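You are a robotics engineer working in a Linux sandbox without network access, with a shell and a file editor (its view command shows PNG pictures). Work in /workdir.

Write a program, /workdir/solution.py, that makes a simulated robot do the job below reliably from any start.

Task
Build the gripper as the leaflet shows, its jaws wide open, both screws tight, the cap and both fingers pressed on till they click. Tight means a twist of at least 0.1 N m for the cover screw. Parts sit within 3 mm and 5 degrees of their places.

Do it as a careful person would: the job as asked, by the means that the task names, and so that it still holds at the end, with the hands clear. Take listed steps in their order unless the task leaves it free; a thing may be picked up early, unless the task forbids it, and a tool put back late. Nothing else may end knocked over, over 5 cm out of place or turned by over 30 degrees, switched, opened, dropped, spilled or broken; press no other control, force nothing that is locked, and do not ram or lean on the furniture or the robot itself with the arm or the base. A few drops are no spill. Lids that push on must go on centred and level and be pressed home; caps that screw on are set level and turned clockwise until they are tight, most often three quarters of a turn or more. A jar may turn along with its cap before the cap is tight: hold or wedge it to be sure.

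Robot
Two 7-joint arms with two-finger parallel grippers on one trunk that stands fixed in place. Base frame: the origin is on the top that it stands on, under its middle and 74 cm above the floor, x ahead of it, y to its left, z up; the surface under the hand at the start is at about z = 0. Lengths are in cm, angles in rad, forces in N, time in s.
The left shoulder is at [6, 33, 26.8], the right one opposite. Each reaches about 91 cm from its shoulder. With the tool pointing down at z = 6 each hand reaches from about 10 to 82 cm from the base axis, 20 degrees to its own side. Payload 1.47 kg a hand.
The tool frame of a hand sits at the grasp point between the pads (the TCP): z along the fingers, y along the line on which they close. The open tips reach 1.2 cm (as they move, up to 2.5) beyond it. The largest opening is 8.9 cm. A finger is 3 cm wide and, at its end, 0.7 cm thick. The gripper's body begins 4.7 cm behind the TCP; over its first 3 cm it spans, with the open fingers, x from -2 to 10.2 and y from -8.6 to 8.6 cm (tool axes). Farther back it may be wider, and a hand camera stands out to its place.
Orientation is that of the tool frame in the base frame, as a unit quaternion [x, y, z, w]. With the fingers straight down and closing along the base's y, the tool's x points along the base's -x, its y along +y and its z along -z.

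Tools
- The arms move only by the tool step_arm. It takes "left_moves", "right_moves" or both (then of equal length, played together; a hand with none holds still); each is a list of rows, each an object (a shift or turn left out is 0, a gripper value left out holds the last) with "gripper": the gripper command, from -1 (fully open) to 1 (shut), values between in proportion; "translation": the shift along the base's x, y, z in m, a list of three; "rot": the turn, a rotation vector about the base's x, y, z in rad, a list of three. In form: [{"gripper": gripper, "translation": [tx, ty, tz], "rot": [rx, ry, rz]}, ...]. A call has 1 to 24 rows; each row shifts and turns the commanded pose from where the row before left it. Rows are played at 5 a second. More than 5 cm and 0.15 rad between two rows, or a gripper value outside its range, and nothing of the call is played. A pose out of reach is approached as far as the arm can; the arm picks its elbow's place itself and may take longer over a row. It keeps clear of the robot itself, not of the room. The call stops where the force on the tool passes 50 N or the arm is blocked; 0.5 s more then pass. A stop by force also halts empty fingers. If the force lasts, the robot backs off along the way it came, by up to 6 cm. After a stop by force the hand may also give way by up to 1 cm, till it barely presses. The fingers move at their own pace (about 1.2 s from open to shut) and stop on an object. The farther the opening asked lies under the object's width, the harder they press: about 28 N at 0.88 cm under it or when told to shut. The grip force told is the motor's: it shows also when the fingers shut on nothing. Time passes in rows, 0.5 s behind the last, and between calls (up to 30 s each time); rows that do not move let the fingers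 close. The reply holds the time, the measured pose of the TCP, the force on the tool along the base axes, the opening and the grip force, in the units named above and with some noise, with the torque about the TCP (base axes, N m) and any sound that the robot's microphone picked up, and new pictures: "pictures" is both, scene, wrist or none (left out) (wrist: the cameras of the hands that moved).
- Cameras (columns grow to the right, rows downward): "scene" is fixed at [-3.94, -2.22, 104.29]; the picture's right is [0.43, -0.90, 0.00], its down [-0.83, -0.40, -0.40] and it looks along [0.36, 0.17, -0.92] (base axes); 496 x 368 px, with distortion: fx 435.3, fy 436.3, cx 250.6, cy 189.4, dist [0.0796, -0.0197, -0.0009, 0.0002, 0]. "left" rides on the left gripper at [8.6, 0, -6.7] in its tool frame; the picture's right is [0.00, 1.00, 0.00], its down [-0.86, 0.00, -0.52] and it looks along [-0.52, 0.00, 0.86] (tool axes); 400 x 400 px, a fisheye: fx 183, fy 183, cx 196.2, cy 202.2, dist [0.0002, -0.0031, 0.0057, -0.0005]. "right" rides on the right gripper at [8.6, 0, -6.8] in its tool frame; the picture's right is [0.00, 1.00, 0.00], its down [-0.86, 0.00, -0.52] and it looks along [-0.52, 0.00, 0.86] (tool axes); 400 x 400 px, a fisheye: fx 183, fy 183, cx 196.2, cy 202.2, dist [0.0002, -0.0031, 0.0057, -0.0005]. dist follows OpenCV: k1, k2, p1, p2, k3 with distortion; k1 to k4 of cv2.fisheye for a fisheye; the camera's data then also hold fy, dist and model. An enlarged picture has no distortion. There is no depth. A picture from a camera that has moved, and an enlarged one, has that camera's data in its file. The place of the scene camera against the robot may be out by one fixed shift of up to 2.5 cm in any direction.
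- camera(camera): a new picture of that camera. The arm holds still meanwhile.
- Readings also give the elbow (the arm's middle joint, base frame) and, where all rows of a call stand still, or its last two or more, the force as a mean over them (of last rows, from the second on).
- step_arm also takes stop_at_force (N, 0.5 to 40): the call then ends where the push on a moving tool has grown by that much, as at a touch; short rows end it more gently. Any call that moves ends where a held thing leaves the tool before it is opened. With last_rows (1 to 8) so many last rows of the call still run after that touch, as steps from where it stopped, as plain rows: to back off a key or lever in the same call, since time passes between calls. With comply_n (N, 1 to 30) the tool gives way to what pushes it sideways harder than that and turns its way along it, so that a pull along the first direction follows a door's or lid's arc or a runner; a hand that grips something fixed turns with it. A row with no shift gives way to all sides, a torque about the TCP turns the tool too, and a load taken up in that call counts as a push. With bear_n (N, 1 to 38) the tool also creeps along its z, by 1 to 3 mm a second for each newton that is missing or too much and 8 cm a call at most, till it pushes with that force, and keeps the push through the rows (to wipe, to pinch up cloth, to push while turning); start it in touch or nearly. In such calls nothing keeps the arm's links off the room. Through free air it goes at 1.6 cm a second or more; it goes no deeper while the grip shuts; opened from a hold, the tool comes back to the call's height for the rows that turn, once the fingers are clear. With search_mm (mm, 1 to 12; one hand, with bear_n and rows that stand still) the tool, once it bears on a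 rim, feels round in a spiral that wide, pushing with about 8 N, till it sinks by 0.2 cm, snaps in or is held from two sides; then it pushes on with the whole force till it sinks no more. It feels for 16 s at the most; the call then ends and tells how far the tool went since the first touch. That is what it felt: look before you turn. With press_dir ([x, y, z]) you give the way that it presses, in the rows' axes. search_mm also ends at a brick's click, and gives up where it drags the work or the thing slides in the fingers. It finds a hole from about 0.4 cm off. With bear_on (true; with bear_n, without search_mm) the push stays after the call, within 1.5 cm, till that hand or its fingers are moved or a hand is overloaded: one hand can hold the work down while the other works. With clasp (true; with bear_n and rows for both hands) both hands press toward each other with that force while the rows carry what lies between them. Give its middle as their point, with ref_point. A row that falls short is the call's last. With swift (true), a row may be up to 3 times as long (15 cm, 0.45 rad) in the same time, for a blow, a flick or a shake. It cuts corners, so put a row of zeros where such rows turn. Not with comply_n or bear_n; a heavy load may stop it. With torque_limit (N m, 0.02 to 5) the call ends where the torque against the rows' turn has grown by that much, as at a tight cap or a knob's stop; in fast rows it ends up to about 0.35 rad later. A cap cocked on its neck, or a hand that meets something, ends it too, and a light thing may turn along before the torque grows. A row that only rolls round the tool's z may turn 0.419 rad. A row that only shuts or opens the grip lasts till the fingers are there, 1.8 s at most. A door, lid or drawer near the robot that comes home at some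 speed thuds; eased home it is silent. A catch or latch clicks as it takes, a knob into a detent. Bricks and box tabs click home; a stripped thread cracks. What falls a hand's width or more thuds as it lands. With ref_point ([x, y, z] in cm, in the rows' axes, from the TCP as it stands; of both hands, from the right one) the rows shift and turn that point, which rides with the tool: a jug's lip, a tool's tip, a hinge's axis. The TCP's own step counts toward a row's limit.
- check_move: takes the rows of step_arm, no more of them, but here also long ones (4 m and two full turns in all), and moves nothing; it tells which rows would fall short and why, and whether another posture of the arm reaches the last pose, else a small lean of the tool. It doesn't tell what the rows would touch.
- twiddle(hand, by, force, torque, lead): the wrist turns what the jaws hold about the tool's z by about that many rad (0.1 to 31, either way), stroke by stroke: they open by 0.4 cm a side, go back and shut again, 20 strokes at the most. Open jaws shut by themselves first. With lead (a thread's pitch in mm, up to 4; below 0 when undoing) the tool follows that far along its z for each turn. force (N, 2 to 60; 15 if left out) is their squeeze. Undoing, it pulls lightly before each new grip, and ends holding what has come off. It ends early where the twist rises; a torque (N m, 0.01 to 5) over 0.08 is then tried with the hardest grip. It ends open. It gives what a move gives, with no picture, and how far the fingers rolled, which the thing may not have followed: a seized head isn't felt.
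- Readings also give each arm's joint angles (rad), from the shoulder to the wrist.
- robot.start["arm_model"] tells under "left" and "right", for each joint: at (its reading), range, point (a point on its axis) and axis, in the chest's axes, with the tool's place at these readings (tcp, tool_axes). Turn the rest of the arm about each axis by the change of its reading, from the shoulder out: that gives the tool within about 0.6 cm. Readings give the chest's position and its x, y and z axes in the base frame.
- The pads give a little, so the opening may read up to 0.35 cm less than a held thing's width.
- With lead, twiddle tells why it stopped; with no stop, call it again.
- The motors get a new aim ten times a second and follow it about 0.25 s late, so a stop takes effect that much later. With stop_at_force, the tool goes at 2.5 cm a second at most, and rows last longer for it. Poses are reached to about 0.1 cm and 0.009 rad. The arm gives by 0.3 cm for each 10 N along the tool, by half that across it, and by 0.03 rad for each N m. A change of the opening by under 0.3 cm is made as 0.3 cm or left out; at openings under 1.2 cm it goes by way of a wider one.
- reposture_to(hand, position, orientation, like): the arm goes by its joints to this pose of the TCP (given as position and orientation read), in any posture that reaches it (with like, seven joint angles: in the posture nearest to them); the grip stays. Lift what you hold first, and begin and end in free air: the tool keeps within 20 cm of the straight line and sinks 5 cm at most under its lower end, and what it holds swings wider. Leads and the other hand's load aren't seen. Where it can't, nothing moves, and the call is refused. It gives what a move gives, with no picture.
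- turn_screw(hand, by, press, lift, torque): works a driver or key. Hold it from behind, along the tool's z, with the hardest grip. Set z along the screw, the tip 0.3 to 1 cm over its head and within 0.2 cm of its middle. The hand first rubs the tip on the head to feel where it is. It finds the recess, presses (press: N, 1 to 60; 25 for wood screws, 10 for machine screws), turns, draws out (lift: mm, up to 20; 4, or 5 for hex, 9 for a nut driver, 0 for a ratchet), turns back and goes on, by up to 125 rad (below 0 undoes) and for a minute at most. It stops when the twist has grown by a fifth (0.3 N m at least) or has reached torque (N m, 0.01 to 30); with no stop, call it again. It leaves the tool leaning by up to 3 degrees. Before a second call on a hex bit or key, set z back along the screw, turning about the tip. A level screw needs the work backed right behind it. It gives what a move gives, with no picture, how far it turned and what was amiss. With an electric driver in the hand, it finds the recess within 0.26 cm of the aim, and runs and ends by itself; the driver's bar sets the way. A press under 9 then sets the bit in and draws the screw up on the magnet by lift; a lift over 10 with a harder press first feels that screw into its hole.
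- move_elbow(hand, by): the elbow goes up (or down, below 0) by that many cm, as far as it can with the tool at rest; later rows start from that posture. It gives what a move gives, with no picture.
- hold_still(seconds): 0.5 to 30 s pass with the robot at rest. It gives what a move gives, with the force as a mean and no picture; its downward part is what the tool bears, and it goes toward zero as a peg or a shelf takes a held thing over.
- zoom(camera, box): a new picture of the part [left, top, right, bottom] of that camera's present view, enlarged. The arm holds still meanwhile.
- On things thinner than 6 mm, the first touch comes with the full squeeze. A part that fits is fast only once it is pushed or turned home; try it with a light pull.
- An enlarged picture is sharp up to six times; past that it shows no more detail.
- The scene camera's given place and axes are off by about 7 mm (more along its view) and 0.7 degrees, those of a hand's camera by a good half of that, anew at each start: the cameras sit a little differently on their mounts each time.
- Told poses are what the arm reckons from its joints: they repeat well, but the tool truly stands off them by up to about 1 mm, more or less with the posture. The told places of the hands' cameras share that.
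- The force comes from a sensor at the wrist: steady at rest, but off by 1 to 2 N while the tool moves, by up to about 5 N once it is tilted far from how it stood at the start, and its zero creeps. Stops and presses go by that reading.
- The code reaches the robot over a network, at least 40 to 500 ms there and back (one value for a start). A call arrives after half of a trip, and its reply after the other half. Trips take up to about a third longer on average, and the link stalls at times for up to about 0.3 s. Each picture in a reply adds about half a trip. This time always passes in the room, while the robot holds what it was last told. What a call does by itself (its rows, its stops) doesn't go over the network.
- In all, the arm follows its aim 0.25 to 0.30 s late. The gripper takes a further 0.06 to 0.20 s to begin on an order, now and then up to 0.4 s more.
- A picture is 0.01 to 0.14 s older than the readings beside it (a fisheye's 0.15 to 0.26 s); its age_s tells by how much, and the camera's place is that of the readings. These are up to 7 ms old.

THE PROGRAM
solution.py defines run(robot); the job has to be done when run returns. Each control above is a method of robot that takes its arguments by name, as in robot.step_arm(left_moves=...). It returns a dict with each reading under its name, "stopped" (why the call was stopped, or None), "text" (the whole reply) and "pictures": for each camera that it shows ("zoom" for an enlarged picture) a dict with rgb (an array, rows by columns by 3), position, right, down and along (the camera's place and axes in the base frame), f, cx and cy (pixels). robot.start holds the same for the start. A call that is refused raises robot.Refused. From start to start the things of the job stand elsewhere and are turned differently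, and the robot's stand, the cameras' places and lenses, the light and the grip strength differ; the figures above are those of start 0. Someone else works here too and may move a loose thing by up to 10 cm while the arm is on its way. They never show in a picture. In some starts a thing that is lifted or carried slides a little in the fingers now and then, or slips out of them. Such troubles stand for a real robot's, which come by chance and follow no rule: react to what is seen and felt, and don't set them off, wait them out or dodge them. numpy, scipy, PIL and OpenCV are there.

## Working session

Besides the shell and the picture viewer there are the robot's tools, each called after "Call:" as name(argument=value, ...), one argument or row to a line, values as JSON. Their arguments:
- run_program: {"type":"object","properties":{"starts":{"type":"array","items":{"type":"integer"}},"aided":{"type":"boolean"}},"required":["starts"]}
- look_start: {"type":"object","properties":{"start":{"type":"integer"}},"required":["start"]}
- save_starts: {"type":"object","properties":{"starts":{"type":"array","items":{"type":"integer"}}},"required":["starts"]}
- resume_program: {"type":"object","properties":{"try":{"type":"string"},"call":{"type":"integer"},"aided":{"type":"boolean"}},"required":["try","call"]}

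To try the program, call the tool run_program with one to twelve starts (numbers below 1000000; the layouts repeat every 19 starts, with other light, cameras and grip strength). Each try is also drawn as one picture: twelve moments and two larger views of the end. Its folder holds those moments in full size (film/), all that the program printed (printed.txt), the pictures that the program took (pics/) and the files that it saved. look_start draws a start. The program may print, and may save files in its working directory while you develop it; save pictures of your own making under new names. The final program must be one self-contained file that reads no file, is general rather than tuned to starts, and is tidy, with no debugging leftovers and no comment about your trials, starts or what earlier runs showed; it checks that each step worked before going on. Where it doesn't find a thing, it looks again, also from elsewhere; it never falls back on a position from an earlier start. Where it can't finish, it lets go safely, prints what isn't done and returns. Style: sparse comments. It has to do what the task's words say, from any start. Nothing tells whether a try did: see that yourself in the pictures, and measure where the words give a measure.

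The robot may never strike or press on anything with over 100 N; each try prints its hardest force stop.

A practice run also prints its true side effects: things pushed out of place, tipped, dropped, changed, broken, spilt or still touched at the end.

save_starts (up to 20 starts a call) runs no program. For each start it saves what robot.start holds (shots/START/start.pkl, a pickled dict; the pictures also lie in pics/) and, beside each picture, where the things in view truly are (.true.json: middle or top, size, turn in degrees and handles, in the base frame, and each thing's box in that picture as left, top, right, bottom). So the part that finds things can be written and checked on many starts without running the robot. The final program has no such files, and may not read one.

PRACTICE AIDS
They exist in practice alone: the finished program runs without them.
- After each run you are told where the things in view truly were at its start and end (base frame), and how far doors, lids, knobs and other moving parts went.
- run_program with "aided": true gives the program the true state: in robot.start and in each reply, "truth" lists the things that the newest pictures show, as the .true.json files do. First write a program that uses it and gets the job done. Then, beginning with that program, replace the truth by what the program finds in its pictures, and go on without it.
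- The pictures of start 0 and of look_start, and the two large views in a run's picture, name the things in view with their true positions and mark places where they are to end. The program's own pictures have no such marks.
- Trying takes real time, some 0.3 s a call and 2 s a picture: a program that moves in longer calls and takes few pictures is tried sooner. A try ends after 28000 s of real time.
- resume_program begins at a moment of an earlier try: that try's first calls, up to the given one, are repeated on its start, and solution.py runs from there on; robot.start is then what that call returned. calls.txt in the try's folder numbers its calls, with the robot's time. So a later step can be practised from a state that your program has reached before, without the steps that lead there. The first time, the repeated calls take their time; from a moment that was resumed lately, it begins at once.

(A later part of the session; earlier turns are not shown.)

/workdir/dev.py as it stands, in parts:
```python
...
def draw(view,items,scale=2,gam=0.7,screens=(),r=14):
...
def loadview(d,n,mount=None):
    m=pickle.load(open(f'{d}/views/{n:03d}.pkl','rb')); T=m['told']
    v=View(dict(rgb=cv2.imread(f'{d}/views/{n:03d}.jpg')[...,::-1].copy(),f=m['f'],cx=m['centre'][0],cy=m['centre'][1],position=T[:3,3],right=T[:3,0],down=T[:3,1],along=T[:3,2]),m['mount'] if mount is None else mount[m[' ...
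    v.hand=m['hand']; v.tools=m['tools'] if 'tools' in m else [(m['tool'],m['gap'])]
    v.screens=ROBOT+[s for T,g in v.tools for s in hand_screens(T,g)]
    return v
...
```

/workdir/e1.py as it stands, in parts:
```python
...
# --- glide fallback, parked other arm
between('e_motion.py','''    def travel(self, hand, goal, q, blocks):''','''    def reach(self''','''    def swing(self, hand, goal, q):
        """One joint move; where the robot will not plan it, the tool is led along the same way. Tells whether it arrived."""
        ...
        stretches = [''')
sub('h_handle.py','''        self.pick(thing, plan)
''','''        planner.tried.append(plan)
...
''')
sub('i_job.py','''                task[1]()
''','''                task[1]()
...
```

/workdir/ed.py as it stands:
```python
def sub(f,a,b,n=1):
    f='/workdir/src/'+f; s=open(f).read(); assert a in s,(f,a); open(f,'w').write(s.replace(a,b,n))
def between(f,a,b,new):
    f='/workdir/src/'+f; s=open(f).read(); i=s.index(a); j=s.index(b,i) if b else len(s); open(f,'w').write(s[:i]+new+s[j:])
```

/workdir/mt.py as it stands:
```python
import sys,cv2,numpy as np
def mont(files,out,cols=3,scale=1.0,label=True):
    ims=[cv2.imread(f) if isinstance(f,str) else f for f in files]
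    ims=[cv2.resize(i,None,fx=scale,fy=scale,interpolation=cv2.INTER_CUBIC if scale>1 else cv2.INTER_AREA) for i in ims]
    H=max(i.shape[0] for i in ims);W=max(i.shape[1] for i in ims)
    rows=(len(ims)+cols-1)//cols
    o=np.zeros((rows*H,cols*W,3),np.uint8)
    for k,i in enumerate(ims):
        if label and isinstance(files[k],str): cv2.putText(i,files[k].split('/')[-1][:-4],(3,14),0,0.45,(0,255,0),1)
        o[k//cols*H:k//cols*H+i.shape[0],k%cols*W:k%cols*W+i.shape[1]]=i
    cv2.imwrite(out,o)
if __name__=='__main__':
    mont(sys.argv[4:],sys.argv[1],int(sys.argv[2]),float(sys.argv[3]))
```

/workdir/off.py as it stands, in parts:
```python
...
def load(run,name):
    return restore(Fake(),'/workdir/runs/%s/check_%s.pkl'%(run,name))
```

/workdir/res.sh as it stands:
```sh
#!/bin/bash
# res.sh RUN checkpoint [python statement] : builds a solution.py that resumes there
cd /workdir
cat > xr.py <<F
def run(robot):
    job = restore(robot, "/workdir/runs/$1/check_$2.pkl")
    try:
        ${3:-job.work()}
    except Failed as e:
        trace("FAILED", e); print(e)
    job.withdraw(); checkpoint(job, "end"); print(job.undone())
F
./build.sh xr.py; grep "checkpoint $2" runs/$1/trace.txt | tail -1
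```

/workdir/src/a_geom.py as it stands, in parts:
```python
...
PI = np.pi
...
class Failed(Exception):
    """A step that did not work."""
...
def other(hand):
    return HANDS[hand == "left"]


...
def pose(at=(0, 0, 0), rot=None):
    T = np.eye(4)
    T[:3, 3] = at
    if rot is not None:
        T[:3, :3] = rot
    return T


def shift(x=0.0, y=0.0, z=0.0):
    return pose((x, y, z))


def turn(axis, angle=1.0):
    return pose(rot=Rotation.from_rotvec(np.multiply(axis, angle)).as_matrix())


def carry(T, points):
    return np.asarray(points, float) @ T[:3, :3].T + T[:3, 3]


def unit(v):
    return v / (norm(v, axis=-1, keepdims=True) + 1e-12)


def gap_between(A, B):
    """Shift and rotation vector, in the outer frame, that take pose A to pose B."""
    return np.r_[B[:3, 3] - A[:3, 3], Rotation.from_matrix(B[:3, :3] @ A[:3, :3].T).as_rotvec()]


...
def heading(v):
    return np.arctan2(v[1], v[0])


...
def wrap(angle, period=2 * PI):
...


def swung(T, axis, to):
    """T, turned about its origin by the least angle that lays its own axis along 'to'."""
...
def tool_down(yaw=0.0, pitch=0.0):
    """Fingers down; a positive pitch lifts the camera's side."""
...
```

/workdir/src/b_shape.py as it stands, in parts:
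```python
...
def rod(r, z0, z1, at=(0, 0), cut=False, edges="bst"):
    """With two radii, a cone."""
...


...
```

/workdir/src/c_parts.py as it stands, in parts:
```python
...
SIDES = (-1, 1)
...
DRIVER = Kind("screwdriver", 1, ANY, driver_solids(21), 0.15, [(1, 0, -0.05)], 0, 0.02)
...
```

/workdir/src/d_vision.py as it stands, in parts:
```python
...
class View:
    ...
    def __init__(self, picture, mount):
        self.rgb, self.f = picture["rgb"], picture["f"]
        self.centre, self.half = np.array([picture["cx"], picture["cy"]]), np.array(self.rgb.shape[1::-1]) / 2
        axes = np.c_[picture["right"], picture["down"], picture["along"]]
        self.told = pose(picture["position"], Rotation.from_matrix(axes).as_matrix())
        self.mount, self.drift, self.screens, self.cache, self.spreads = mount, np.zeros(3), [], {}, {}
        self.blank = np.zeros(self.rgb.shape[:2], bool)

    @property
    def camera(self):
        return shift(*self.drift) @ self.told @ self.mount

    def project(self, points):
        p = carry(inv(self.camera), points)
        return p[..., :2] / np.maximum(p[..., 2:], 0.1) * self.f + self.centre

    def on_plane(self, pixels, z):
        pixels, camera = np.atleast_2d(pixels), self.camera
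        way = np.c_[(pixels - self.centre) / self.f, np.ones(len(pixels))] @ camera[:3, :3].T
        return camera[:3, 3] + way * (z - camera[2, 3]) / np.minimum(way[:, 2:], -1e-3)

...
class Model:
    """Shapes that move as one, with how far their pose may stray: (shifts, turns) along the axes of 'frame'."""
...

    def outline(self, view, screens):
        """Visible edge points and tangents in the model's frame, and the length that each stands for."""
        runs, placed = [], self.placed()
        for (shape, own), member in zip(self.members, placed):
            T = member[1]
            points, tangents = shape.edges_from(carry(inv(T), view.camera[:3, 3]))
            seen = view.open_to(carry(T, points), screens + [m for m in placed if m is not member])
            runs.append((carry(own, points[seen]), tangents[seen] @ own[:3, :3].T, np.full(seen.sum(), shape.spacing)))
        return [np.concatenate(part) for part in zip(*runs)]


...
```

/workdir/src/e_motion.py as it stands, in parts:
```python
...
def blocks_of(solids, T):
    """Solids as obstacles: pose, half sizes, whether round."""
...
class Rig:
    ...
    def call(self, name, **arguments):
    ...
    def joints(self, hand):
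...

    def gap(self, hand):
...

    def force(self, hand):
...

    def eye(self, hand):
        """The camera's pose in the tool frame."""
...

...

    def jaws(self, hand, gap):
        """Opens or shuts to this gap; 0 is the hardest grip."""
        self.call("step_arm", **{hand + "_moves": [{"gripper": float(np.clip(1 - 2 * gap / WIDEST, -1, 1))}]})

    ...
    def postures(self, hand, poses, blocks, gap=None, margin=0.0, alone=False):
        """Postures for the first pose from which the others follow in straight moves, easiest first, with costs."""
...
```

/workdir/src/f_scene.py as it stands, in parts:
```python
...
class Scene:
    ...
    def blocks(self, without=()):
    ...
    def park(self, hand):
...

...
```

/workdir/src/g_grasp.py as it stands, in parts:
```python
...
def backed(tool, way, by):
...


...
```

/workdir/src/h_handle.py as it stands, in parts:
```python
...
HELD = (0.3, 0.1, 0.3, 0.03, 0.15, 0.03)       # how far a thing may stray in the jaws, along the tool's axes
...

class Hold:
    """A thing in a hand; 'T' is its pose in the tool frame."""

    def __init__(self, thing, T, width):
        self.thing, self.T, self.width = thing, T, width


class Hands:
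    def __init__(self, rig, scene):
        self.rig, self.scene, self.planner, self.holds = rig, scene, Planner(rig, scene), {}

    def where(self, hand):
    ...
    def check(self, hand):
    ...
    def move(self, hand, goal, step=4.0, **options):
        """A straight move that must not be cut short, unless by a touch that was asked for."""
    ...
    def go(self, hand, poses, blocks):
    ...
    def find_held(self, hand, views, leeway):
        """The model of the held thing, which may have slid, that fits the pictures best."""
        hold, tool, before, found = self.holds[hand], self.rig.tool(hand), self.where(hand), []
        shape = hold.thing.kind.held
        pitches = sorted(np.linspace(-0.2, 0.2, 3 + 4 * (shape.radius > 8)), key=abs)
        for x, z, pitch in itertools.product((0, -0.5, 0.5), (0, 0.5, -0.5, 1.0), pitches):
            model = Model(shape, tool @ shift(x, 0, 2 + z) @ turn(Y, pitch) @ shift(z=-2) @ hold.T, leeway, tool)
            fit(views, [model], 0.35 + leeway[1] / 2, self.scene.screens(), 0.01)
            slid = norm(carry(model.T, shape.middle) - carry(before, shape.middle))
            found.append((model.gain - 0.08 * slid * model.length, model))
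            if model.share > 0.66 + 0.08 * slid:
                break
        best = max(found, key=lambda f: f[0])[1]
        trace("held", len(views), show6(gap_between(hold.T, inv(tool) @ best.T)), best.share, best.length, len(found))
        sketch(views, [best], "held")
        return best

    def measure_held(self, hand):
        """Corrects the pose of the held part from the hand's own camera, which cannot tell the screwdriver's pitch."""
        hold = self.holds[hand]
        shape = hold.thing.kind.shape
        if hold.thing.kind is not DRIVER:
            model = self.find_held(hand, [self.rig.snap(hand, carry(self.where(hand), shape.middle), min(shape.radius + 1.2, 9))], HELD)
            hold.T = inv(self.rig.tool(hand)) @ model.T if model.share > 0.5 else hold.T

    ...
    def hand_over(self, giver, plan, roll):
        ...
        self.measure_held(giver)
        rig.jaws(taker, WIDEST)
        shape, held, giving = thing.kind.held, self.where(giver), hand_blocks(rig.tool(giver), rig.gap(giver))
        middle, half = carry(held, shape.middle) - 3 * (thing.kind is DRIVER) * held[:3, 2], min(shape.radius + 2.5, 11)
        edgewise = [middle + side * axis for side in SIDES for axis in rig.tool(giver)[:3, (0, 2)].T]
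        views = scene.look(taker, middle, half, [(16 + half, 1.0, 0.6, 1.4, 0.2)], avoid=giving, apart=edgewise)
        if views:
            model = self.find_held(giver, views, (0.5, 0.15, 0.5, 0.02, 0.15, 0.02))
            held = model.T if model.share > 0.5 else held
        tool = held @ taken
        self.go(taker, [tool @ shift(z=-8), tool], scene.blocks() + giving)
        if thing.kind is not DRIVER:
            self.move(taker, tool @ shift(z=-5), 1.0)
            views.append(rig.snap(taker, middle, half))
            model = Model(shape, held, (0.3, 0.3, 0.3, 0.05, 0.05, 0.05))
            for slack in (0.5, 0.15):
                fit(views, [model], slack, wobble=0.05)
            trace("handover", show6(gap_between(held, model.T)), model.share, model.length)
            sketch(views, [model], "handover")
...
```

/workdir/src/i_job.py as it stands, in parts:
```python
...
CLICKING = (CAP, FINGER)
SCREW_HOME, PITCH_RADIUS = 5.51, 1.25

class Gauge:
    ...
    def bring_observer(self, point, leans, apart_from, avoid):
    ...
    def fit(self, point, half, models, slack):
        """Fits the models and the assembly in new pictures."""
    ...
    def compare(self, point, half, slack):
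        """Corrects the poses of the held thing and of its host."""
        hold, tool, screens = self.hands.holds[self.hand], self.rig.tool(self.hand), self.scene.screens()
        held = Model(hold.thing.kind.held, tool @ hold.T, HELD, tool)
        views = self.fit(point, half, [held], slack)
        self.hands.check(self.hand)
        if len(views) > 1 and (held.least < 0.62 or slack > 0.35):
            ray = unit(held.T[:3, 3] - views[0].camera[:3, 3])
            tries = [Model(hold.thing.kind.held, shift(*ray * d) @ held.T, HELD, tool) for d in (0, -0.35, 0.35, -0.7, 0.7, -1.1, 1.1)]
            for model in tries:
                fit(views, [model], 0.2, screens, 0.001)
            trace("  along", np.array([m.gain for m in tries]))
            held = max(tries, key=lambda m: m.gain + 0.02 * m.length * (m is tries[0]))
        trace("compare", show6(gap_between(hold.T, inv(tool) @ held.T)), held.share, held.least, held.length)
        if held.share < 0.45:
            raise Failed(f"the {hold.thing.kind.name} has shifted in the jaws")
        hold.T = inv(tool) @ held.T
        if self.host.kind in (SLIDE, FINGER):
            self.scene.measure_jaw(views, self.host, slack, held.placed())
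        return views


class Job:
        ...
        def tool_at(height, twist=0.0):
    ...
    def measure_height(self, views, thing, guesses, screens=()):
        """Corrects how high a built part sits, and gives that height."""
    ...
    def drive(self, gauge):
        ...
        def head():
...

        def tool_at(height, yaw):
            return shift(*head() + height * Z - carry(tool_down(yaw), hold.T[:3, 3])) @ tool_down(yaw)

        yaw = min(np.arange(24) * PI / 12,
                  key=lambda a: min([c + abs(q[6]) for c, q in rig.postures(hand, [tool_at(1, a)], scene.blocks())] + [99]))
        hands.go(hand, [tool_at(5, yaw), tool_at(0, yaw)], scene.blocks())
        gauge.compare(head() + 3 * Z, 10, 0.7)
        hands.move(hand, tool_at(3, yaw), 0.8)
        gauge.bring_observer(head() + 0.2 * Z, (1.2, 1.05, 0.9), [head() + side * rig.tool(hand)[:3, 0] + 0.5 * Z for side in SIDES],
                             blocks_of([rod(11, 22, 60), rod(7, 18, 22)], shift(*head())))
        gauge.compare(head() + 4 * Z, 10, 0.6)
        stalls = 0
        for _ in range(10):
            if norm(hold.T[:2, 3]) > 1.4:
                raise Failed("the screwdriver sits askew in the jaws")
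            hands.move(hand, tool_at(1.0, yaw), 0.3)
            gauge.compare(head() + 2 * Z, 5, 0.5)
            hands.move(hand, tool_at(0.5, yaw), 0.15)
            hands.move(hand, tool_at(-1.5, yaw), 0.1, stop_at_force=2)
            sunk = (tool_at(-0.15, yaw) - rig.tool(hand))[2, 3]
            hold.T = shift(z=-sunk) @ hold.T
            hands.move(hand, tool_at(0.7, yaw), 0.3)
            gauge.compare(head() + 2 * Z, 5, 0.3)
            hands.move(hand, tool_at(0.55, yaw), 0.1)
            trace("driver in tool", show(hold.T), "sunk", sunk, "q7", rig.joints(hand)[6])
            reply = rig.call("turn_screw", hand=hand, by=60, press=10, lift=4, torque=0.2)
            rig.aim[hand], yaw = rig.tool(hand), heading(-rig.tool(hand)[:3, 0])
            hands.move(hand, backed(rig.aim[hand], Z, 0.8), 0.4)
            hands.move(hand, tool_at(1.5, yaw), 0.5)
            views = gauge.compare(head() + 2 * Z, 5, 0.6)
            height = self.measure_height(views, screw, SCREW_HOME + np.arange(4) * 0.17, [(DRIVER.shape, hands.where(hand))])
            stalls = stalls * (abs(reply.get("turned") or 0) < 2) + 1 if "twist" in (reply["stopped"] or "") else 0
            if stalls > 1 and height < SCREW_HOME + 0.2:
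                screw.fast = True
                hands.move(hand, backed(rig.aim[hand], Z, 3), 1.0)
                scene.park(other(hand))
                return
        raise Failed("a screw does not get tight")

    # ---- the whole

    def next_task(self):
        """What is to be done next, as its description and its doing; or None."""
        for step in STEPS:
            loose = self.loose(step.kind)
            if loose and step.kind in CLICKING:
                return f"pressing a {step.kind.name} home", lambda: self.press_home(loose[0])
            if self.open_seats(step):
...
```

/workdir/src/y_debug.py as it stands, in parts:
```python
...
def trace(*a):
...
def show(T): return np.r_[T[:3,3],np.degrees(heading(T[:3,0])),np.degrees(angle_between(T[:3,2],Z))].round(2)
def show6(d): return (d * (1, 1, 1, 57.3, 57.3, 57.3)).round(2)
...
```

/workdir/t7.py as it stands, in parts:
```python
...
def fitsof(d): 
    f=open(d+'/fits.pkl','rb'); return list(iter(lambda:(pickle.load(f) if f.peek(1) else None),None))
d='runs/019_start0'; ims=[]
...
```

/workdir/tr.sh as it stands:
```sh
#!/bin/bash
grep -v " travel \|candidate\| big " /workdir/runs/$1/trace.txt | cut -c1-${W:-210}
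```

Call:
resume_program(
  try="021_start1",
  call=348,
)

```text
start 1: the program ran to its end; ended at 1896 s after 661 calls; force stops 0; side effects: none; picture: runs/023_start1/film.png
truly, at the start (base frame, cm): gripper body middle [31.6, 7.5, 4.4], turned -85.0 degrees; toothed slide middle [27.5, 38.6, 2.6], turned -88.0 degrees; red finger pad middle [36.6, 23.5, 2.5], turned -124.0 degrees; toothed slide middle [47.2, -2.7, 1.7], turned -74.0 degrees; red finger pad middle [23.7, -2.7, 1.6], turned -38.0 degrees; brass pinion middle [43.2, 11.0, 1.3], turned -114.0 degrees; blue slotted cover middle [35.3, -18.5, 1.3], turned -90.0 degrees; flanged bush middle [23.6, -7.8, 0.8], turned 146.0 degrees; gripper finger middle [21.6, 42.3, 1.9], turned 150.0 degrees; gripper finger middle [31.5, 45.1, 1.9], turned 115.0 degrees; yellow shaft cap middle [21.4, -24.0, 0.7], turned 131.0 degrees; cover screw middle [37.4, -2.4, 0.4], turned 179.0 degrees; cover screw middle [22.2, 3.3, 0.4], turned 138.0 degrees; cross screwdriver middle [44.3, -21.5, 2.4], turned -90.0 degrees; cover board middle [36.8, -21.5, 0.9], turned -90.0 degrees; jaw board middle [34.7, 33.4, 0.5], turned -88.0 degrees
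truly, at the end (base frame, cm): gripper body middle [31.6, 7.4, 4.4], turned -84.0 degrees; toothed slide middle [31.5, 9.2, 6.7], turned -84.0 degrees; red finger pad middle [36.6, 23.5, 2.5], turned -124.0 degrees; toothed slide middle [31.8, 5.6, 6.7], turned 96.0 degrees; red finger pad middle [23.7, -2.7, 1.6], turned -38.0 degrees; brass pinion middle [31.6, 7.4, 6.3], turned -120.0 degrees; blue slotted cover middle [31.6, 7.5, 6.5], turned 96.0 degrees; flanged bush middle [31.6, 7.4, 6.9], turned 18.0 degrees; gripper finger middle [21.6, 42.3, 1.9], turned 150.0 degrees; gripper finger middle [31.2, 11.7, 9.4], turned -84.0 degrees; yellow shaft cap middle [31.6, 7.4, 8.5], turned -99.0 degrees; cover screw middle [32.2, 1.5, 6.5], turned -95.0 degrees; cover screw middle [31.0, 13.4, 6.5], turned 27.0 degrees
fell short
['1 x finger not built in', '2 x pad not built in', 'a finger not made fast', 'jaws not seen to be wide open']
```

```bash
cd /workdir && W=150 ./tr.sh 023_start1 | grep -v "  body\|reply step_arm\|identify\|along\|compare\|last look\| down " | awk 'NR<135'
```

```text
c348 v113 t496 cpu0 checkpoint tightening_348
c358 v116 t510 cpu2 inspect right screwdriver 3 [ 44.25 -31.74   1.26 127.23  85.48] True [ 44.27 -31.77   1.52  89.5   87.05] low 0.74 0.70 1.00
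c370 v119 t535 cpu7 inspect left screwdriver 3 [ 44.18 -31.74   1.3  169.39  85.85] True [ 44.19 -31.79   1.52  89.33  86.99] low 0.75 0.67 1.00
c370 v119 t535 cpu9 pick left screwdriver cost 1.48 grasp [-1.79  0.   13.8  -0.   90.  ] tool [ 44.35 -18.1    4.03 -90.67 176.99]
c379 v120 t552 cpu9 closed left screwdriver gap 3.28 width 3.18 [-0.5  0.5  0.7]
c387 v121 t567 cpu10 held 1 [-0.08  0.06  0.13 -0.   -0.53  0.08] 0.76 24.89 1
c393 v121 t580 cpu10 closed right screwdriver gap 2.95 width 3.18 [-3.   0.9  1.7]
c413 v128 t608 cpu13 driver in tool [  0.02   0.26  18.88  -0.07 166.05] sunk 0.02 q7 -0.14
c414 v128 t666 cpu13   reply turn_screw {'turned': 8.971}
c418 v130 t669 cpu13 height [-6.04  0.    5.88 23.25  0.13] [0.51 0.53 0.71 0.51]
c427 v134 t680 cpu15 driver in tool [ -0.47   0.03  18.73  -0.1  178.24] sunk -0.14 q7 2.51
c428 v134 t742 cpu15   reply turn_screw {'stopped': 'the bit has found no recess', 'turned': 0.0}
c432 v136 t745 cpu15 height [-6.04  0.01  5.85 23.25  0.13] [0.59 0.61 0.71 0.47]
c441 v140 t754 cpu16 driver in tool [ -0.72  -0.01  18.89  -0.1  177.63] sunk 0.11 q7 -0.96
c442 v140 t772 cpu16   reply turn_screw {'stopped': 'the bit has left its recess', 'turned': 2.793}
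c446 v142 t775 cpu17 height [-6.04  0.01  5.8  23.25  0.22] [0.54 0.61 0.68 0.43]
c455 v146 t785 cpu18 driver in tool [ -0.8    0.14  18.81  -0.1  177.29] sunk 0.10 q7 2.41
c456 v146 t810 cpu18   reply turn_screw {'stopped': 'the bit has slid off the head', 'turned': 0.349}
c460 v148 t812 cpu19 height [-6.04  0.01  5.8  23.25  0.12] [0.6  0.66 0.74 0.47]
c469 v152 t822 cpu20 driver in tool [ -0.86   0.04  18.91  -0.1  177.13] sunk 0.15 q7 -0.53
c470 v152 t852 cpu20   reply turn_screw {'stopped': 'the bit has found no recess', 'turned': 0.0}
c474 v154 t854 cpu20 height [-6.05  0.02  5.74 23.25  0.07] [0.55 0.73 0.73 0.48]
c483 v158 t863 cpu21 driver in tool [ -0.88   0.19  18.92  -0.1  177.02] sunk 0.18 q7 -0.92
c484 v158 t909 cpu21   reply turn_screw {'stopped': 'the bit has found no recess', 'turned': 0.0}
c488 v160 t912 cpu22 height [-6.05  0.02  5.69 23.25  0.12] [0.57 0.78 0.54 0.53]
c497 v164 t920 cpu22 driver in tool [ -0.44   0.27  18.89  -0.1  178.32] sunk 0.16 q7 -1.02
c498 v164 t938 cpu22   reply turn_screw {'stopped': 'the twist has grown', 'turned': 0.07}
c502 v166 t941 cpu23 height [-6.05  0.02  5.68 23.25  0.3 ] [0.64 0.84 0.54 0.51]
c511 v170 t951 cpu24 driver in tool [ -0.58   0.19  18.85  -0.09 177.63] sunk 0.13 q7 1.00
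c512 v170 t974 cpu24   reply turn_screw {'stopped': 'the twist has grown', 'turned': 0.908}
c516 v172 t977 cpu25 height [-6.05  0.02  5.67 23.25  0.39] [0.62 0.78 0.52 0.48]
c534 v179 t1000 cpu27 driver in tool [ -0.59   0.14  18.77  -0.11 178.11] sunk 0.06 q7 0.06
c535 v179 t1057 cpu27   reply turn_screw {'turned': 8.43}
c539 v181 t1060 cpu28 height [  5.98  -0.02   5.91 147.96   0.17] [0.46 0.48 0.69 0.7 ]
c548 v185 t1071 cpu29 driver in tool [ -1.07  -0.01  18.85  -0.11 175.37] sunk 0.99 q7 2.48
c549 v185 t1134 cpu29   reply turn_screw {'stopped': 'the bit has found no recess', 'turned': 0.0}
c553 v187 t1136 cpu30 height [  5.98  -0.03   5.87 147.96   0.17] [0.57 0.57 0.75 0.51]
c553 v187 t1136 cpu30 RETRY the screwdriver sits askew in the jaws
c563 v188 t1154 cpu31 held 1 [ 0.23 -0.02 -0.04 -0.07 -1.07 -0.01] 0.78 24.49 1
c570 v188 t1168 cpu31 closed left screwdriver gap 3.31 width 3.18 [ 3.3 -1.6  0.8]
c581 v188 t1187 cpu31 checkpoint tightening_581
c594 v191 t1208 cpu33 inspect right screwdriver 3 [ 44.55 -31.9    1.23 102.12  86.01] True [ 44.54 -31.91   1.41  90.74  86.93] low 0.66 0.71 1.00
c594 v191 t1208 cpu35 pick right screwdriver cost 1.54 grasp [-1.79  0.   13.8  -0.   90.  ] tool [ 44.37 -18.22   3.94 -89.26 176.93]
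c601 v192 t1220 cpu35 closed right screwdriver gap 3.28 width 3.18 [-0.5  0.6  0.1]
c608 v193 t1231 cpu36 held 1 [-0.3  -0.02  0.15 -0.   -0.37  0.2 ] 0.86 21.45 1
c615 v193 t1246 cpu36 closed left screwdriver gap 2.95 width 3.18 [-1.1 -2.   2. ]
c638 v200 t1281 cpu39 driver in tool [  -0.18    0.25   19.09 -179.98  177.81] sunk 0.05 q7 0.12
c639 v200 t1344 cpu39   reply turn_screw {'stopped': 'the bit has found no recess', 'turned': 2.81}
c643 v202 t1346 cpu40 height [  5.97  -0.02   5.77 147.96   0.24] [0.56 0.75 0.75 0.52]
c652 v206 t1356 cpu41 driver in tool [  -0.91   -0.17   18.95 -179.96  175.43] sunk 0.00 q7 1.74
c653 v206 t1399 cpu41   reply turn_screw {'stopped': 'the bit has found no recess', 'turned': 0.0}
c657 v208 t1401 cpu41 height [  5.97  -0.03   5.74 147.96   0.2 ] [0.6  0.76 0.76 0.47]
c666 v212 t1410 cpu42 driver in tool [  -0.78   -0.16   18.96 -179.98  175.65] sunk 0.16 q7 1.65
c667 v212 t1464 cpu42   reply turn_screw {'stopped': 'the twist has grown', 'turned': 0.07}
c671 v214 t1467 cpu43 height [  5.97  -0.03   5.67 147.96   0.22] [0.61 0.83 0.56 0.51]
c680 v218 t1476 cpu44 driver in tool [  -0.43   -0.09   19.1  -179.98  179.58] sunk 0.22 q7 0.98
c681 v218 t1486 cpu44   reply turn_screw {'stopped': 'the twist has grown', 'turned': 0.07}
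c685 v220 t1488 cpu44 height [  5.98  -0.04   5.66 147.96   0.26] [0.61 0.81 0.56 0.47]
c694 v221 t1507 cpu46 held 1 [-0.13 -0.07 -0.1  -0.71 -0.42 -0.03] 0.70 27.13 1
c700 v221 t1519 cpu46 closed right screwdriver gap 3.31 width 3.18 [0.5 3.5 1. ]
c711 v221 t1540 cpu46 checkpoint bush_711
c722 v224 t1559 cpu47 inspect left bush 3 [23.56 -7.78 -0.01 -3.98  1.07] True [  23.54   -7.79   -0.01 -159.78    0.05] low -0.01 0.72 0.83
c722 v224 t1559 cpu49 pick left bush cost 1.77 grasp [ -0.     0.     3.44 180.   180.  ] tool [ 23.54  -7.79   3.43 -58.09 179.95]
c729 v225 t1571 cpu49 closed left bush gap 2.38 width 2.40 [-0.7  0.1  0.3]
c736 v226 t1581 cpu49 held 1 [ 0.1   0.14  0.11  0.27  2.17 -0.01] 0.68 16.61 1
c746 v231 t1595 cpu51   descent left 0.09 [-0.05  0.05 -0.09  0.03  0.03  0.  ] [-0.4 -0.1  0.5]
c751 v233 t1598 cpu51 verify bush [-0.04 -0.04  0.06 -1.57  0.72  0.  ] 0.83 0.80 body [31.55  7.56  0.   95.79  0.19]
c753 v233 t1603 cpu51 checkpoint cap_753
c760 v236 t1612 cpu53 inspect left cap 3 [ 21.38 -24.     0.04   0.8    0.26] True [  21.38  -24.      0.04 -170.74    0.04] low 0.04 0.67 0.99
c760 v236 t1612 cpu54 pick left cap cost 0.82 grasp [ -0.     0.     2.92 180.   180.  ] tool [  21.37  -24.      2.96 -168.04  179.96]
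c768 v236 t1624 cpu54 refused left [ 1.27  0.27 -0.    1.81  0.13  1.07 -0.64] glide True [-0.16  0.01  0.17 -0.   -0.04  0.    0.15]
c771 v236 t1627 cpu54 refused left [ 1.02  0.28  0.31  1.82 -0.1   1.06 -1.56] glide True [ 0.05 -0.2  -0.12 -0.    0.19  0.21  0.91]
c771 v236 t1627 cpu54 RETRY no clear way
c771 v236 t1627 cpu54 checkpoint cap_771
c777 v237 t1634 cpu54 refused left [ 1.3   0.42  0.05  1.99 -0.48  0.5  -2.1 ] glide True [-0.13  0.    0.12 -0.01  0.06  0.06  0.47]
c778 v237 t1635 cpu54 refused left [ 1.45  0.42 -0.11  2.   -0.37  0.48 -2.18] glide True [-0.28  0.    0.28 -0.02 -0.06  0.09  0.55]
c782 v237 t1639 cpu54 refused left [ 1.18  0.31  0.1   1.96 -0.09  0.77 -0.7 ] glide True [-0.03 -0.02  0.06  0.04 -0.15 -0.05 -0.49]
c790 v239 t1651 cpu55 inspect left cap 3 [ 21.34 -23.97   0.04  10.43   0.01] True [ 21.34 -23.97   0.04  31.29   0.  ] low 0.04 0.69 0.99
c790 v239 t1651 cpu56 pick left cap cost 1.01 grasp [ -0.     0.     2.92  -0.   180.  ] tool [  21.34  -23.97    2.96 -173.77  180.  ]
c798 v239 t1662 cpu57 refused left [ 1.28  0.24 -0.01  1.86  0.14  1.01 -0.6 ] glide True [-0.15  0.    0.16  0.01 -0.03 -0.01  0.13]
c800 v239 t1664 cpu57 refused left [ 1.14  0.41  0.2   1.77 -0.09  0.97 -1.66] glide True [-0.03 -0.28 -0.03  0.11  0.21  0.14  1.17]
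c800 v239 t1664 cpu57 RETRY no clear way
c800 v239 t1664 cpu57 checkpoint cap_800
c806 v240 t1671 cpu57 refused left [ 1.29  0.42  0.06  1.99 -0.49  0.5  -2.1 ] glide True [-0.14  0.    0.12 -0.01  0.07  0.06  0.5 ]
c807 v240 t1672 cpu57 refused left [ 1.45  0.41 -0.11  2.   -0.37  0.48 -2.18] glide True [-0.3   0.    0.29 -0.02 -0.05  0.09  0.58]
c811 v240 t1676 cpu57 refused left [ 1.17  0.31  0.11  1.96 -0.08  0.77 -0.68] glide True [-0.04 -0.03  0.07  0.05 -0.15 -0.06 -0.53]
c817 v242 t1683 cpu58 inspect left cap 3 [ 21.32 -24.01  -0.     1.32   0.21] True [ 21.32 -24.01   0.   -46.73   0.04] low -0.00 0.71 0.97
c817 v242 t1683 cpu59 pick left cap cost 1.76 grasp [ -0.     0.     2.92 180.   180.  ] tool [ 21.32 -24.01   2.92 163.03 179.96]
c823 v242 t1692 cpu59 refused left [ 1.17  0.33  0.12  1.72  0.05  1.17 -1.14] glide True [-0.09  0.04  0.09 -0.06  0.01  0.07  0.59]
c823 v242 t1692 cpu59 RETRY no clear way
c823 v242 t1692 cpu59 checkpoint cap_823
c829 v243 t1699 cpu60 refused left [ 1.3   0.42  0.05  1.99 -0.48  0.5  -2.1 ] glide True [-0.05  0.    0.03 -0.01  0.13  0.05  0.43]
c830 v243 t1700 cpu60 refused left [ 1.45  0.42 -0.11  2.   -0.37  0.48 -2.18] glide True [-0.2   0.    0.19 -0.02  0.01  0.07  0.51]
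c834 v243 t1704 cpu60 refused left [ 1.24  0.31  0.05  1.96 -0.06  0.76 -0.71] glide True [ 0.   -0.03  0.03  0.05 -0.13 -0.07 -0.53]
c841 v244 t1713 cpu60 refused left [ 1.24  0.28  0.03  2.02  0.11  0.65 -0.53] glide True [ 0.06 -0.02 -0.04  0.05 -0.12 -0.08 -0.94]
c845 v245 t1718 cpu61 inspect left cap 3 [ 21.35 -24.02   0.02 -18.27   0.08] True [  21.35  -24.02    0.02 -121.06    0.01] low 0.02 0.68 0.99
c845 v245 t1718 cpu62 pick left cap cost 1.82 grasp [ -0.     0.     2.92  -0.   180.  ] tool [  21.35  -24.02    2.94 -173.3   179.99]
c853 v245 t1730 cpu62 refused left [ 1.27  0.27 -0.    1.82  0.13  1.07 -0.7 ] glide True [-0.12  0.01  0.12 -0.01 -0.01  0.01  0.19]
c855 v245 t1732 cpu62 refused left [ 1.13  0.41  0.2   1.77 -0.1   0.97 -1.65] glide True [-0.   -0.25 -0.07  0.05  0.22  0.21  1.13]
c855 v245 t1732 cpu62 RETRY no clear way
c855 v245 t1732 cpu62 checkpoint cap_855
c861 v246 t1738 cpu62 refused left [ 1.3   0.42  0.05  1.99 -0.48  0.5  -2.1 ] glide True [-0.1   0.    0.09 -0.01  0.08  0.06  0.5 ]
c862 v246 t1740 cpu62 refused left [ 1.45  0.42 -0.11  2.   -0.37  0.48 -2.18] glide True [-0.26  0.    0.25 -0.02 -0.04  0.09  0.58]
c866 v246 t1744 cpu62 refused left [ 1.2   0.31  0.09  1.96 -0.08  0.77 -0.68] glide True [-0.02 -0.03  0.06  0.05 -0.15 -0.06 -0.52]
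c874 v248 t1755 cpu63 inspect left cap 3 [  21.39  -24.04    0.05 -172.34    0.22] True [ 21.38 -24.03   0.05 144.93   0.04] low 0.05 0.68 0.99
c874 v248 t1755 cpu64 pick left cap cost 1.77 grasp [  0.01  -0.     3.2  180.   165.  ] tool [ 21.38 -24.03   3.25 -35.12 165.04]
c881 v249 t1767 cpu65 closed left cap gap 2.20 width 2.20 [-0.5  0.1  0.6]
c886 v250 t1773 cpu65 held 1 [-0.02  0.07  0.13  0.15 -0.89 -0.04] 0.71 18.21 1
c897 v255 t1788 cpu66   descent left 0.03 [-0.02  0.06 -0.03 -0.13  0.06  0.  ] [ 0.4 -0.3  0.9]
c902 v257 t1792 cpu66 verify cap [-0.04 -0.02  0.03  0.29  0.12 -0.  ] 0.81 0.80 body [31.64  7.58  0.   95.82  0.28]
c904 v257 t1796 cpu67 checkpoint finger_904
c911 v260 t1805 cpu70 inspect left finger 3 [  33.82   44.77    1.91 -124.5    90.15] True [  33.82   44.77    1.9  -123.73   90.06] low 0.90 0.70 0.8
c911 v260 t1805 cpu71 pick left finger cost 4.84 grasp [  2.16  -0.     5.24 180.   105.  ] tool [ 28.69  45.82   4.06 168.38 164.94]
c919 v261 t1821 cpu71 closed left finger gap 1.80 width 1.80 [-0.1  0.   0.2]
c928 v262 t1836 cpu72 held 1 [-0.1  -0.03  0.13 -0.51 -0.1   0.12] 0.67 24.21 36
c929 v263 t1836 cpu72   jaw [-0.03  0.    0.   -0.    0.    0.01] 0.66 9.01
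c934 v265 t1842 cpu73   jaw [ 0.03 -0.03 -0.01  0.04  0.08  0.07] 0.66 16.01
c937 v267 t1845 cpu73   jaw [ 0.    0.   -0.01  0.01  0.01 -0.1 ] 0.73 10.61
c939 v267 t1852 cpu73   descent left 0.14 [ 0.01  0.04 -0.14 -0.22  0.18 -0.03] [0.3 0.  5.2]
c944 v269 t1855 cpu74 verify finger [-0.04 -0.06  0.17 -0.7   0.2  -0.36] 0.73 0.70 body [31.57  7.63  0.05 95.89  0.18]
c946 v269 t1859 cpu74 checkpoint finger_946
c952 v270 t1866 cpu74 RETRY fell short
c952 v270 t1866 cpu74 checkpoint finger_952
c956 v271 t1869 cpu75 RETRY fell short
c956 v271 t1869 cpu75 checkpoint finger_956
c960 v272 t1872 cpu75 RETRY fell short
c960 v272 t1872 cpu75 checkpoint finger_960
c964 v273 t1875 cpu75 RETRY fell short
c964 v273 t1875 cpu75 checkpoint finger_964
c968 v274 t1878 cpu76 RETRY fell short
c968 v274 t1878 cpu76 checkpoint finger_968
c972 v275 t1881 cpu76 RETRY fell short
c972 v275 t1881 cpu76 checkpoint finger_972
c976 v276 t1884 cpu76 RETRY fell short
```

```bash
cd /workdir && grep "finger_force" runs/023_start1/replies.txt | sort | uniq -c | sort -rn | head -8; grep "finger_force" runs/021_start0/replies.txt | sort | uniq -c | sort -rn | head -6; grep -A22 "== c428 \|== c414 " runs/023_start1/replies.txt | grep -v "^left\|chest" | cut -c1-300; cat > crop.py <<'E'
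# crop.py run lo hi list : overlays cropped about the screw head
from dev import *
import sys
d=sys.argv[1]; want=[int(a) for a in sys.argv[2:]]
K={k.name:k for k in list(globals().values()) if isinstance(k,Kind)}
f=open(d+'/fits.pkl','rb'); ims={}
while True:
    try: r=pickle.load(f)
    except EOFError: break
    for n,drift in r['views']:
        if n in want:
            v=loadview(d,n); v.drift=drift
            im=draw(v,[(K[k].shape,T) for m in r['models'] for k,T in m],4,r=14)
            p=(v.project(r['models'][0][0][1][:3,3])*4).astype(int); im=cv2.copyMakeBorder(im,300,300,300,300,0)[p[1]+120:p[1]+480,p[0]+120:p[0]+480].copy()
            cv2.putText(im,'%d %s'%(n,v.hand),(3,16),0,0.55,(0,255,255),1,cv2.LINE_AA); ims[n]=im
mont(list(ims.values()),'v/a.png',4,1)
E
python3 crop.py runs/023_start1 127 128 133 134 139 140 145 146 151 152 157 158
```

```text
    162 right_finger_force: 0.0
    160 right_finger_force: 0.1
    157 left_finger_force: 0.1
    146 left_finger_force: 0.0
     23 right_finger_force: 22.0
     17 left_finger_force: 22.1
     17 left_finger_force: 21.8
     16 right_finger_force: 0.2
    163 right_finger_force: 0.1
    157 right_finger_force: 0.0
    139 left_finger_force: 0.1
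    128 left_finger_force: 0.0
     24 left_finger_force: 0.2
     22 left_finger_force: 28.0
== c414 turn_screw {'hand': 'right', 'by': 60, 'press': 10, 'lift': 4, 'torque': 0.2}
time: 666.5
right_position: [32.15, 1.25, 26.88]
right_orientation: [-0.67, 0.742, -0.008, -0.005]
right_wrist_force: [-0.1, 0.6, -1.0]
right_torque: [-0.08, -0.02, 0.01]
right_finger_gap: 2.92
right_finger_force: 22.1
right_joint angles: [0.374, -0.166, 0.517, 2.075, 0.072, 1.223, 2.532]
right_elbow: [4.8, -30.7, 56.5]
turned: 8.971
== c415 step_arm {'right_moves': "3 x {'translation': [0.0, 0.0, 0.0027], 'rot': [0.0, 0.0, 0.0]}"}
time: 667.9
--
== c428 turn_screw {'hand': 'right', 'by': 60, 'press': 10, 'lift': 4, 'torque': 0.2}
time: 742.3
right_position: [31.91, 1.25, 26.02]
right_orientation: [0.598, 0.801, 0.002, -0.011]
right_wrist_force: [-0.4, 0.5, -0.5]
right_mean force: [-0.51, 0.13, 2.05]
right_torque: [-0.07, -0.06, 0.0]
right_finger_gap: 2.92
right_finger_force: 22.2
right_joint angles: [0.602, -0.162, 0.291, 2.117, 0.073, 1.18, -0.997]
right_elbow: [5.3, -31.61, 56.5]
turned: 0.0
```

View /workdir/v/a.png

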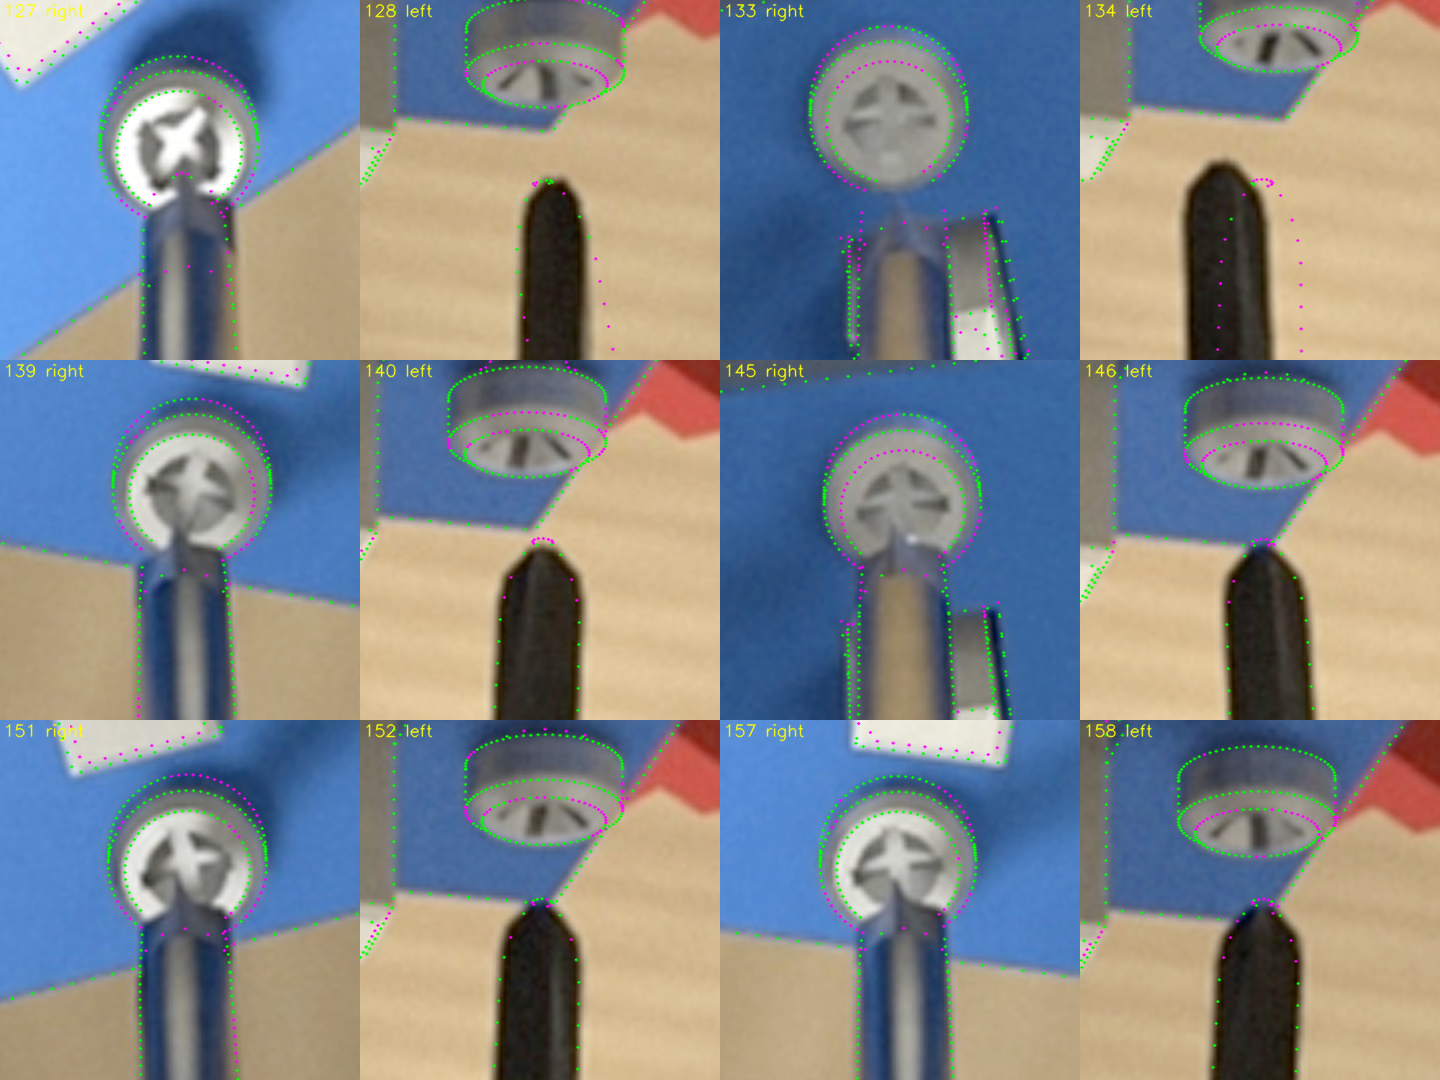

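```bash
cd /workdir && cp -r src src_bak3 && cat > e2.py <<'E'
from ed import *
# held things pivot about the grip
sub('h_handle.py','''        self.thing, self.T, self.width = thing, T, width

''','''        self.thing, self.T, self.width = thing, T, width

    def model(self, tool, leeway=HELD, slip=np.eye(4)):
        """The thing as a model that turns about the pads."""
        return Model([(self.thing.kind.held, inv(PADS) @ self.T)], tool @ PADS @ slip, leeway, tool)

''')
sub('h_handle.py','''

class Hold:''','''PADS = shift(z=1.5)


class Hold:''')
sub('d_vision.py','''    def outline(self, view, screens):''','''    @property
    def first(self):
        return self.T @ self.members[0][1]

    def outline(self, view, screens):''')
sub('h_handle.py','''Model(shape, tool @ shift(x, 0, 2 + z) @ turn(Y, pitch) @ shift(z=-2) @ hold.T, leeway, tool)''','''hold.model(tool, leeway, shift(x, 0, z) @ turn(Y, pitch))''')
sub('h_handle.py','norm(carry(model.T, shape.middle) - carry(before','norm(carry(model.first, shape.middle) - carry(before')
sub('h_handle.py','inv(tool) @ best.T','inv(tool) @ best.first')
sub('h_handle.py','inv(self.rig.tool(hand)) @ model.T if','inv(self.rig.tool(hand)) @ model.first if')
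sub('h_handle.py','''            held = model.T if model.share > 0.5 else held
        tool = held @ taken
        self.go''','''            held = model.first if model.share > 0.5 else held
        tool = held @ taken
        self.go''')
between('i_job.py','''        held = Model(hold.thing.kind.held, tool @ hold.T''','''        if self.host.kind in''','''        held = hold.model(tool)
        views = self.fit(point, half, [held], slack)
        self.hands.check(self.hand)
        if len(views) > 1 and (held.least < 0.62 or slack > 0.35):
            hold.T = inv(tool) @ held.first
            ray = unit(hold.T[:3, 3] - self.rig.eye(self.hand)[:3, 3])
            pivot = 0.9 * (hold.thing.kind is DRIVER) / hold.T[2, 3]
            tries = [hold.model(tool, HELD, turn(Y, d * ray[0] * pivot) @ shift(*d * ray * (1 - pivot * hold.T[2, 3], 1, 1)))
                     for d in (0, -0.35, 0.35, -0.7, 0.7, -1.1, 1.1)]
            for model in tries:
                fit(views, [model], 0.2, screens, 0.001)
            trace("  along", np.array([m.gain for m in tries]))
            held = max(tries, key=lambda m: m.gain + 0.02 * m.length * (m is tries[0]))
        trace("compare", show6(gap_between(hold.T, inv(tool) @ held.first)), held.share, held.least, held.length)
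        if held.share < 0.45:
            raise Failed(f"the {hold.thing.kind.name} has shifted in the jaws")
        hold.T = inv(tool) @ held.first
''')
sub('i_job.py','SCREW_HOME, PITCH_RADIUS = 5.51','SCREW_HOME, PITCH_RADIUS = 5.61')
sub('e_motion.py','''    def jaws(self, hand, gap):''','''    def twist(self, hand, point, angle, rows, press, torque):
        """Turns clockwise about the vertical through the point while bearing down; gives how far, and whether the torque ended it."""
        before = self.tool(hand)
        reply = self.call("step_arm", **{hand + "_moves": [{"rot": [0, 0, -angle / rows]}] * rows}, bear_n=press, press_dir=[0, 0, -1],
                          torque_limit=torque, ref_point=(point - before[:3, 3]).tolist())
        self.aim[hand] = self.tool(hand)
        turned = wrap(heading(before[:3, 0]) - heading(self.tool(hand)[:3, 0]) - angle / 2) + angle / 2
        trace("  twist", turned, "dz", (self.tool(hand) - before)[2, 3], self.force(hand), np.array(self.state[hand + "_torque"]), "q7", self.joints(hand)[6], self.gap(hand))
        return turned, "torque" in (reply["stopped"] or "")

    def jaws(self, hand, gap):''')
between('i_job.py','''        def tool_at(height, yaw):''','''    # ---- the whole''','''        def tool_at(height, yaw):
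            return pose(head() + height * Z, swung(tool_down(yaw) @ hold.T, Z, Z)[:3, :3]) @ inv(hold.T)

        yaw = min(np.arange(24) * PI / 12,
                  key=lambda a: min([c + abs(q[6]) for c, q in rig.postures(hand, [tool_at(1, a)], scene.blocks())] + [99]))
        hands.go(hand, [tool_at(5, yaw), tool_at(0, yaw)], scene.blocks())
        yaw += 1.6 - rig.joints(hand)[6]
        hands.move(hand, tool_at(5, yaw), 1.5)
        gauge.compare(head() + 3 * Z, 10, 0.7)
        hands.move(hand, tool_at(3, yaw), 0.8)
        gauge.bring_observer(head() + 0.2 * Z, (1.2, 1.05, 0.9), [head() + side * rig.tool(hand)[:3, 0] + 0.5 * Z for side in SIDES],
                             blocks_of([rod(11, 22, 60), rod(7, 18, 22)], shift(*head())))
        gauge.compare(head() + 4 * Z, 10, 0.6)
        stalls = 0
        for _ in range(12):
            hands.move(hand, tool_at(0.6, yaw), 0.3)
            gauge.compare(head() + 2 * Z, 5, 0.3)
            hands.move(hand, tool_at(0.2, yaw), 0.15)
            hands.move(hand, tool_at(-1.2, yaw), 0.08, stop_at_force=2)
            trace("driver in tool", show(hold.T), "depth", (head() - hands.where(hand)[:3, 3]), "q7", rig.joints(hand)[6], np.array(rig.state[hand + "_torque"]))
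            tight = False
            for k in range(3):
                turned, hard = rig.twist(hand, hands.where(hand)[:3, 3], 1.3, 24, 8, 0.06)
                if hard:
                    for k in range(3):
                        rig.twist(hand, hands.where(hand)[:3, 3], 0.24, 24, 12, 0.05)
                    tight = True
                    break
            hands.move(hand, backed(rig.aim[hand], Z, 1.0), 0.4)
            hands.move(hand, tool_at(1.0, (heading(-rig.tool(hand)[:3, 0]) + 1.5)), 1.5)
            hands.move(hand, tool_at(1.0, yaw), 1.5)
            views = gauge.compare(head() + 2 * Z, 5, 0.5)
            height = self.measure_height(views, screw, SCREW_HOME + np.arange(4) * 0.14, [(DRIVER.shape, hands.where(hand))])
            if tight and height < SCREW_HOME + 0.15:
                screw.fast = True
                hands.move(hand, backed(rig.aim[hand], Z, 3), 1.0)
                scene.park(other(hand))
                return
        raise Failed("a screw does not get tight")

''')
E
python3 e2.py && ./res.sh 021_start1 tightening_348 "job.tighten()"; grep -A24 "== c952 " runs/023_start1/replies.txt | grep -v "^right\|chest" | cut -c1-250 | head -14; grep -h "out of reach" runs/023_start1/replies.txt | cut -c1-200 | sed 's/[0-9.]*//g' | sort | uniq -c
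```

```text
c348 v113 t496 cpu49 checkpoint tightening_348
== c952 step_arm {'left_moves': "1 x {'translation': [0.0, 0.0, 0.006], 'rot': [0.0, 0.0, 0.0]}"}
time: 1865.9
left_position: [31.24, 11.69, 18.82]
left_orientation: [0.674, 0.739, 0.0, -0.002]
left_wrist_force: [-0.3, 0.0, -0.1]
left_torque: [0.0, -0.06, 0.03]
left_finger_gap: 0.0
left_finger_force: 17.0
left_joint angles: [0.768, -0.431, -0.063, 2.576, -0.031, 1.0, 2.391]
left_elbow: [0.8, 38.38, 55.59]
left joints allow a turn about the tool's z of: [6.283, -1.571]
== c953 step_arm {'left_moves': "1 x {'gripper': 1.0}"}
time: 1866.8
left_position: [31.24, 11.69, 18.82]
     24 left hand out of reach, approached as far as the arm can: row  (row : the arm would meet the other arm; short by  cm and  rad)
```

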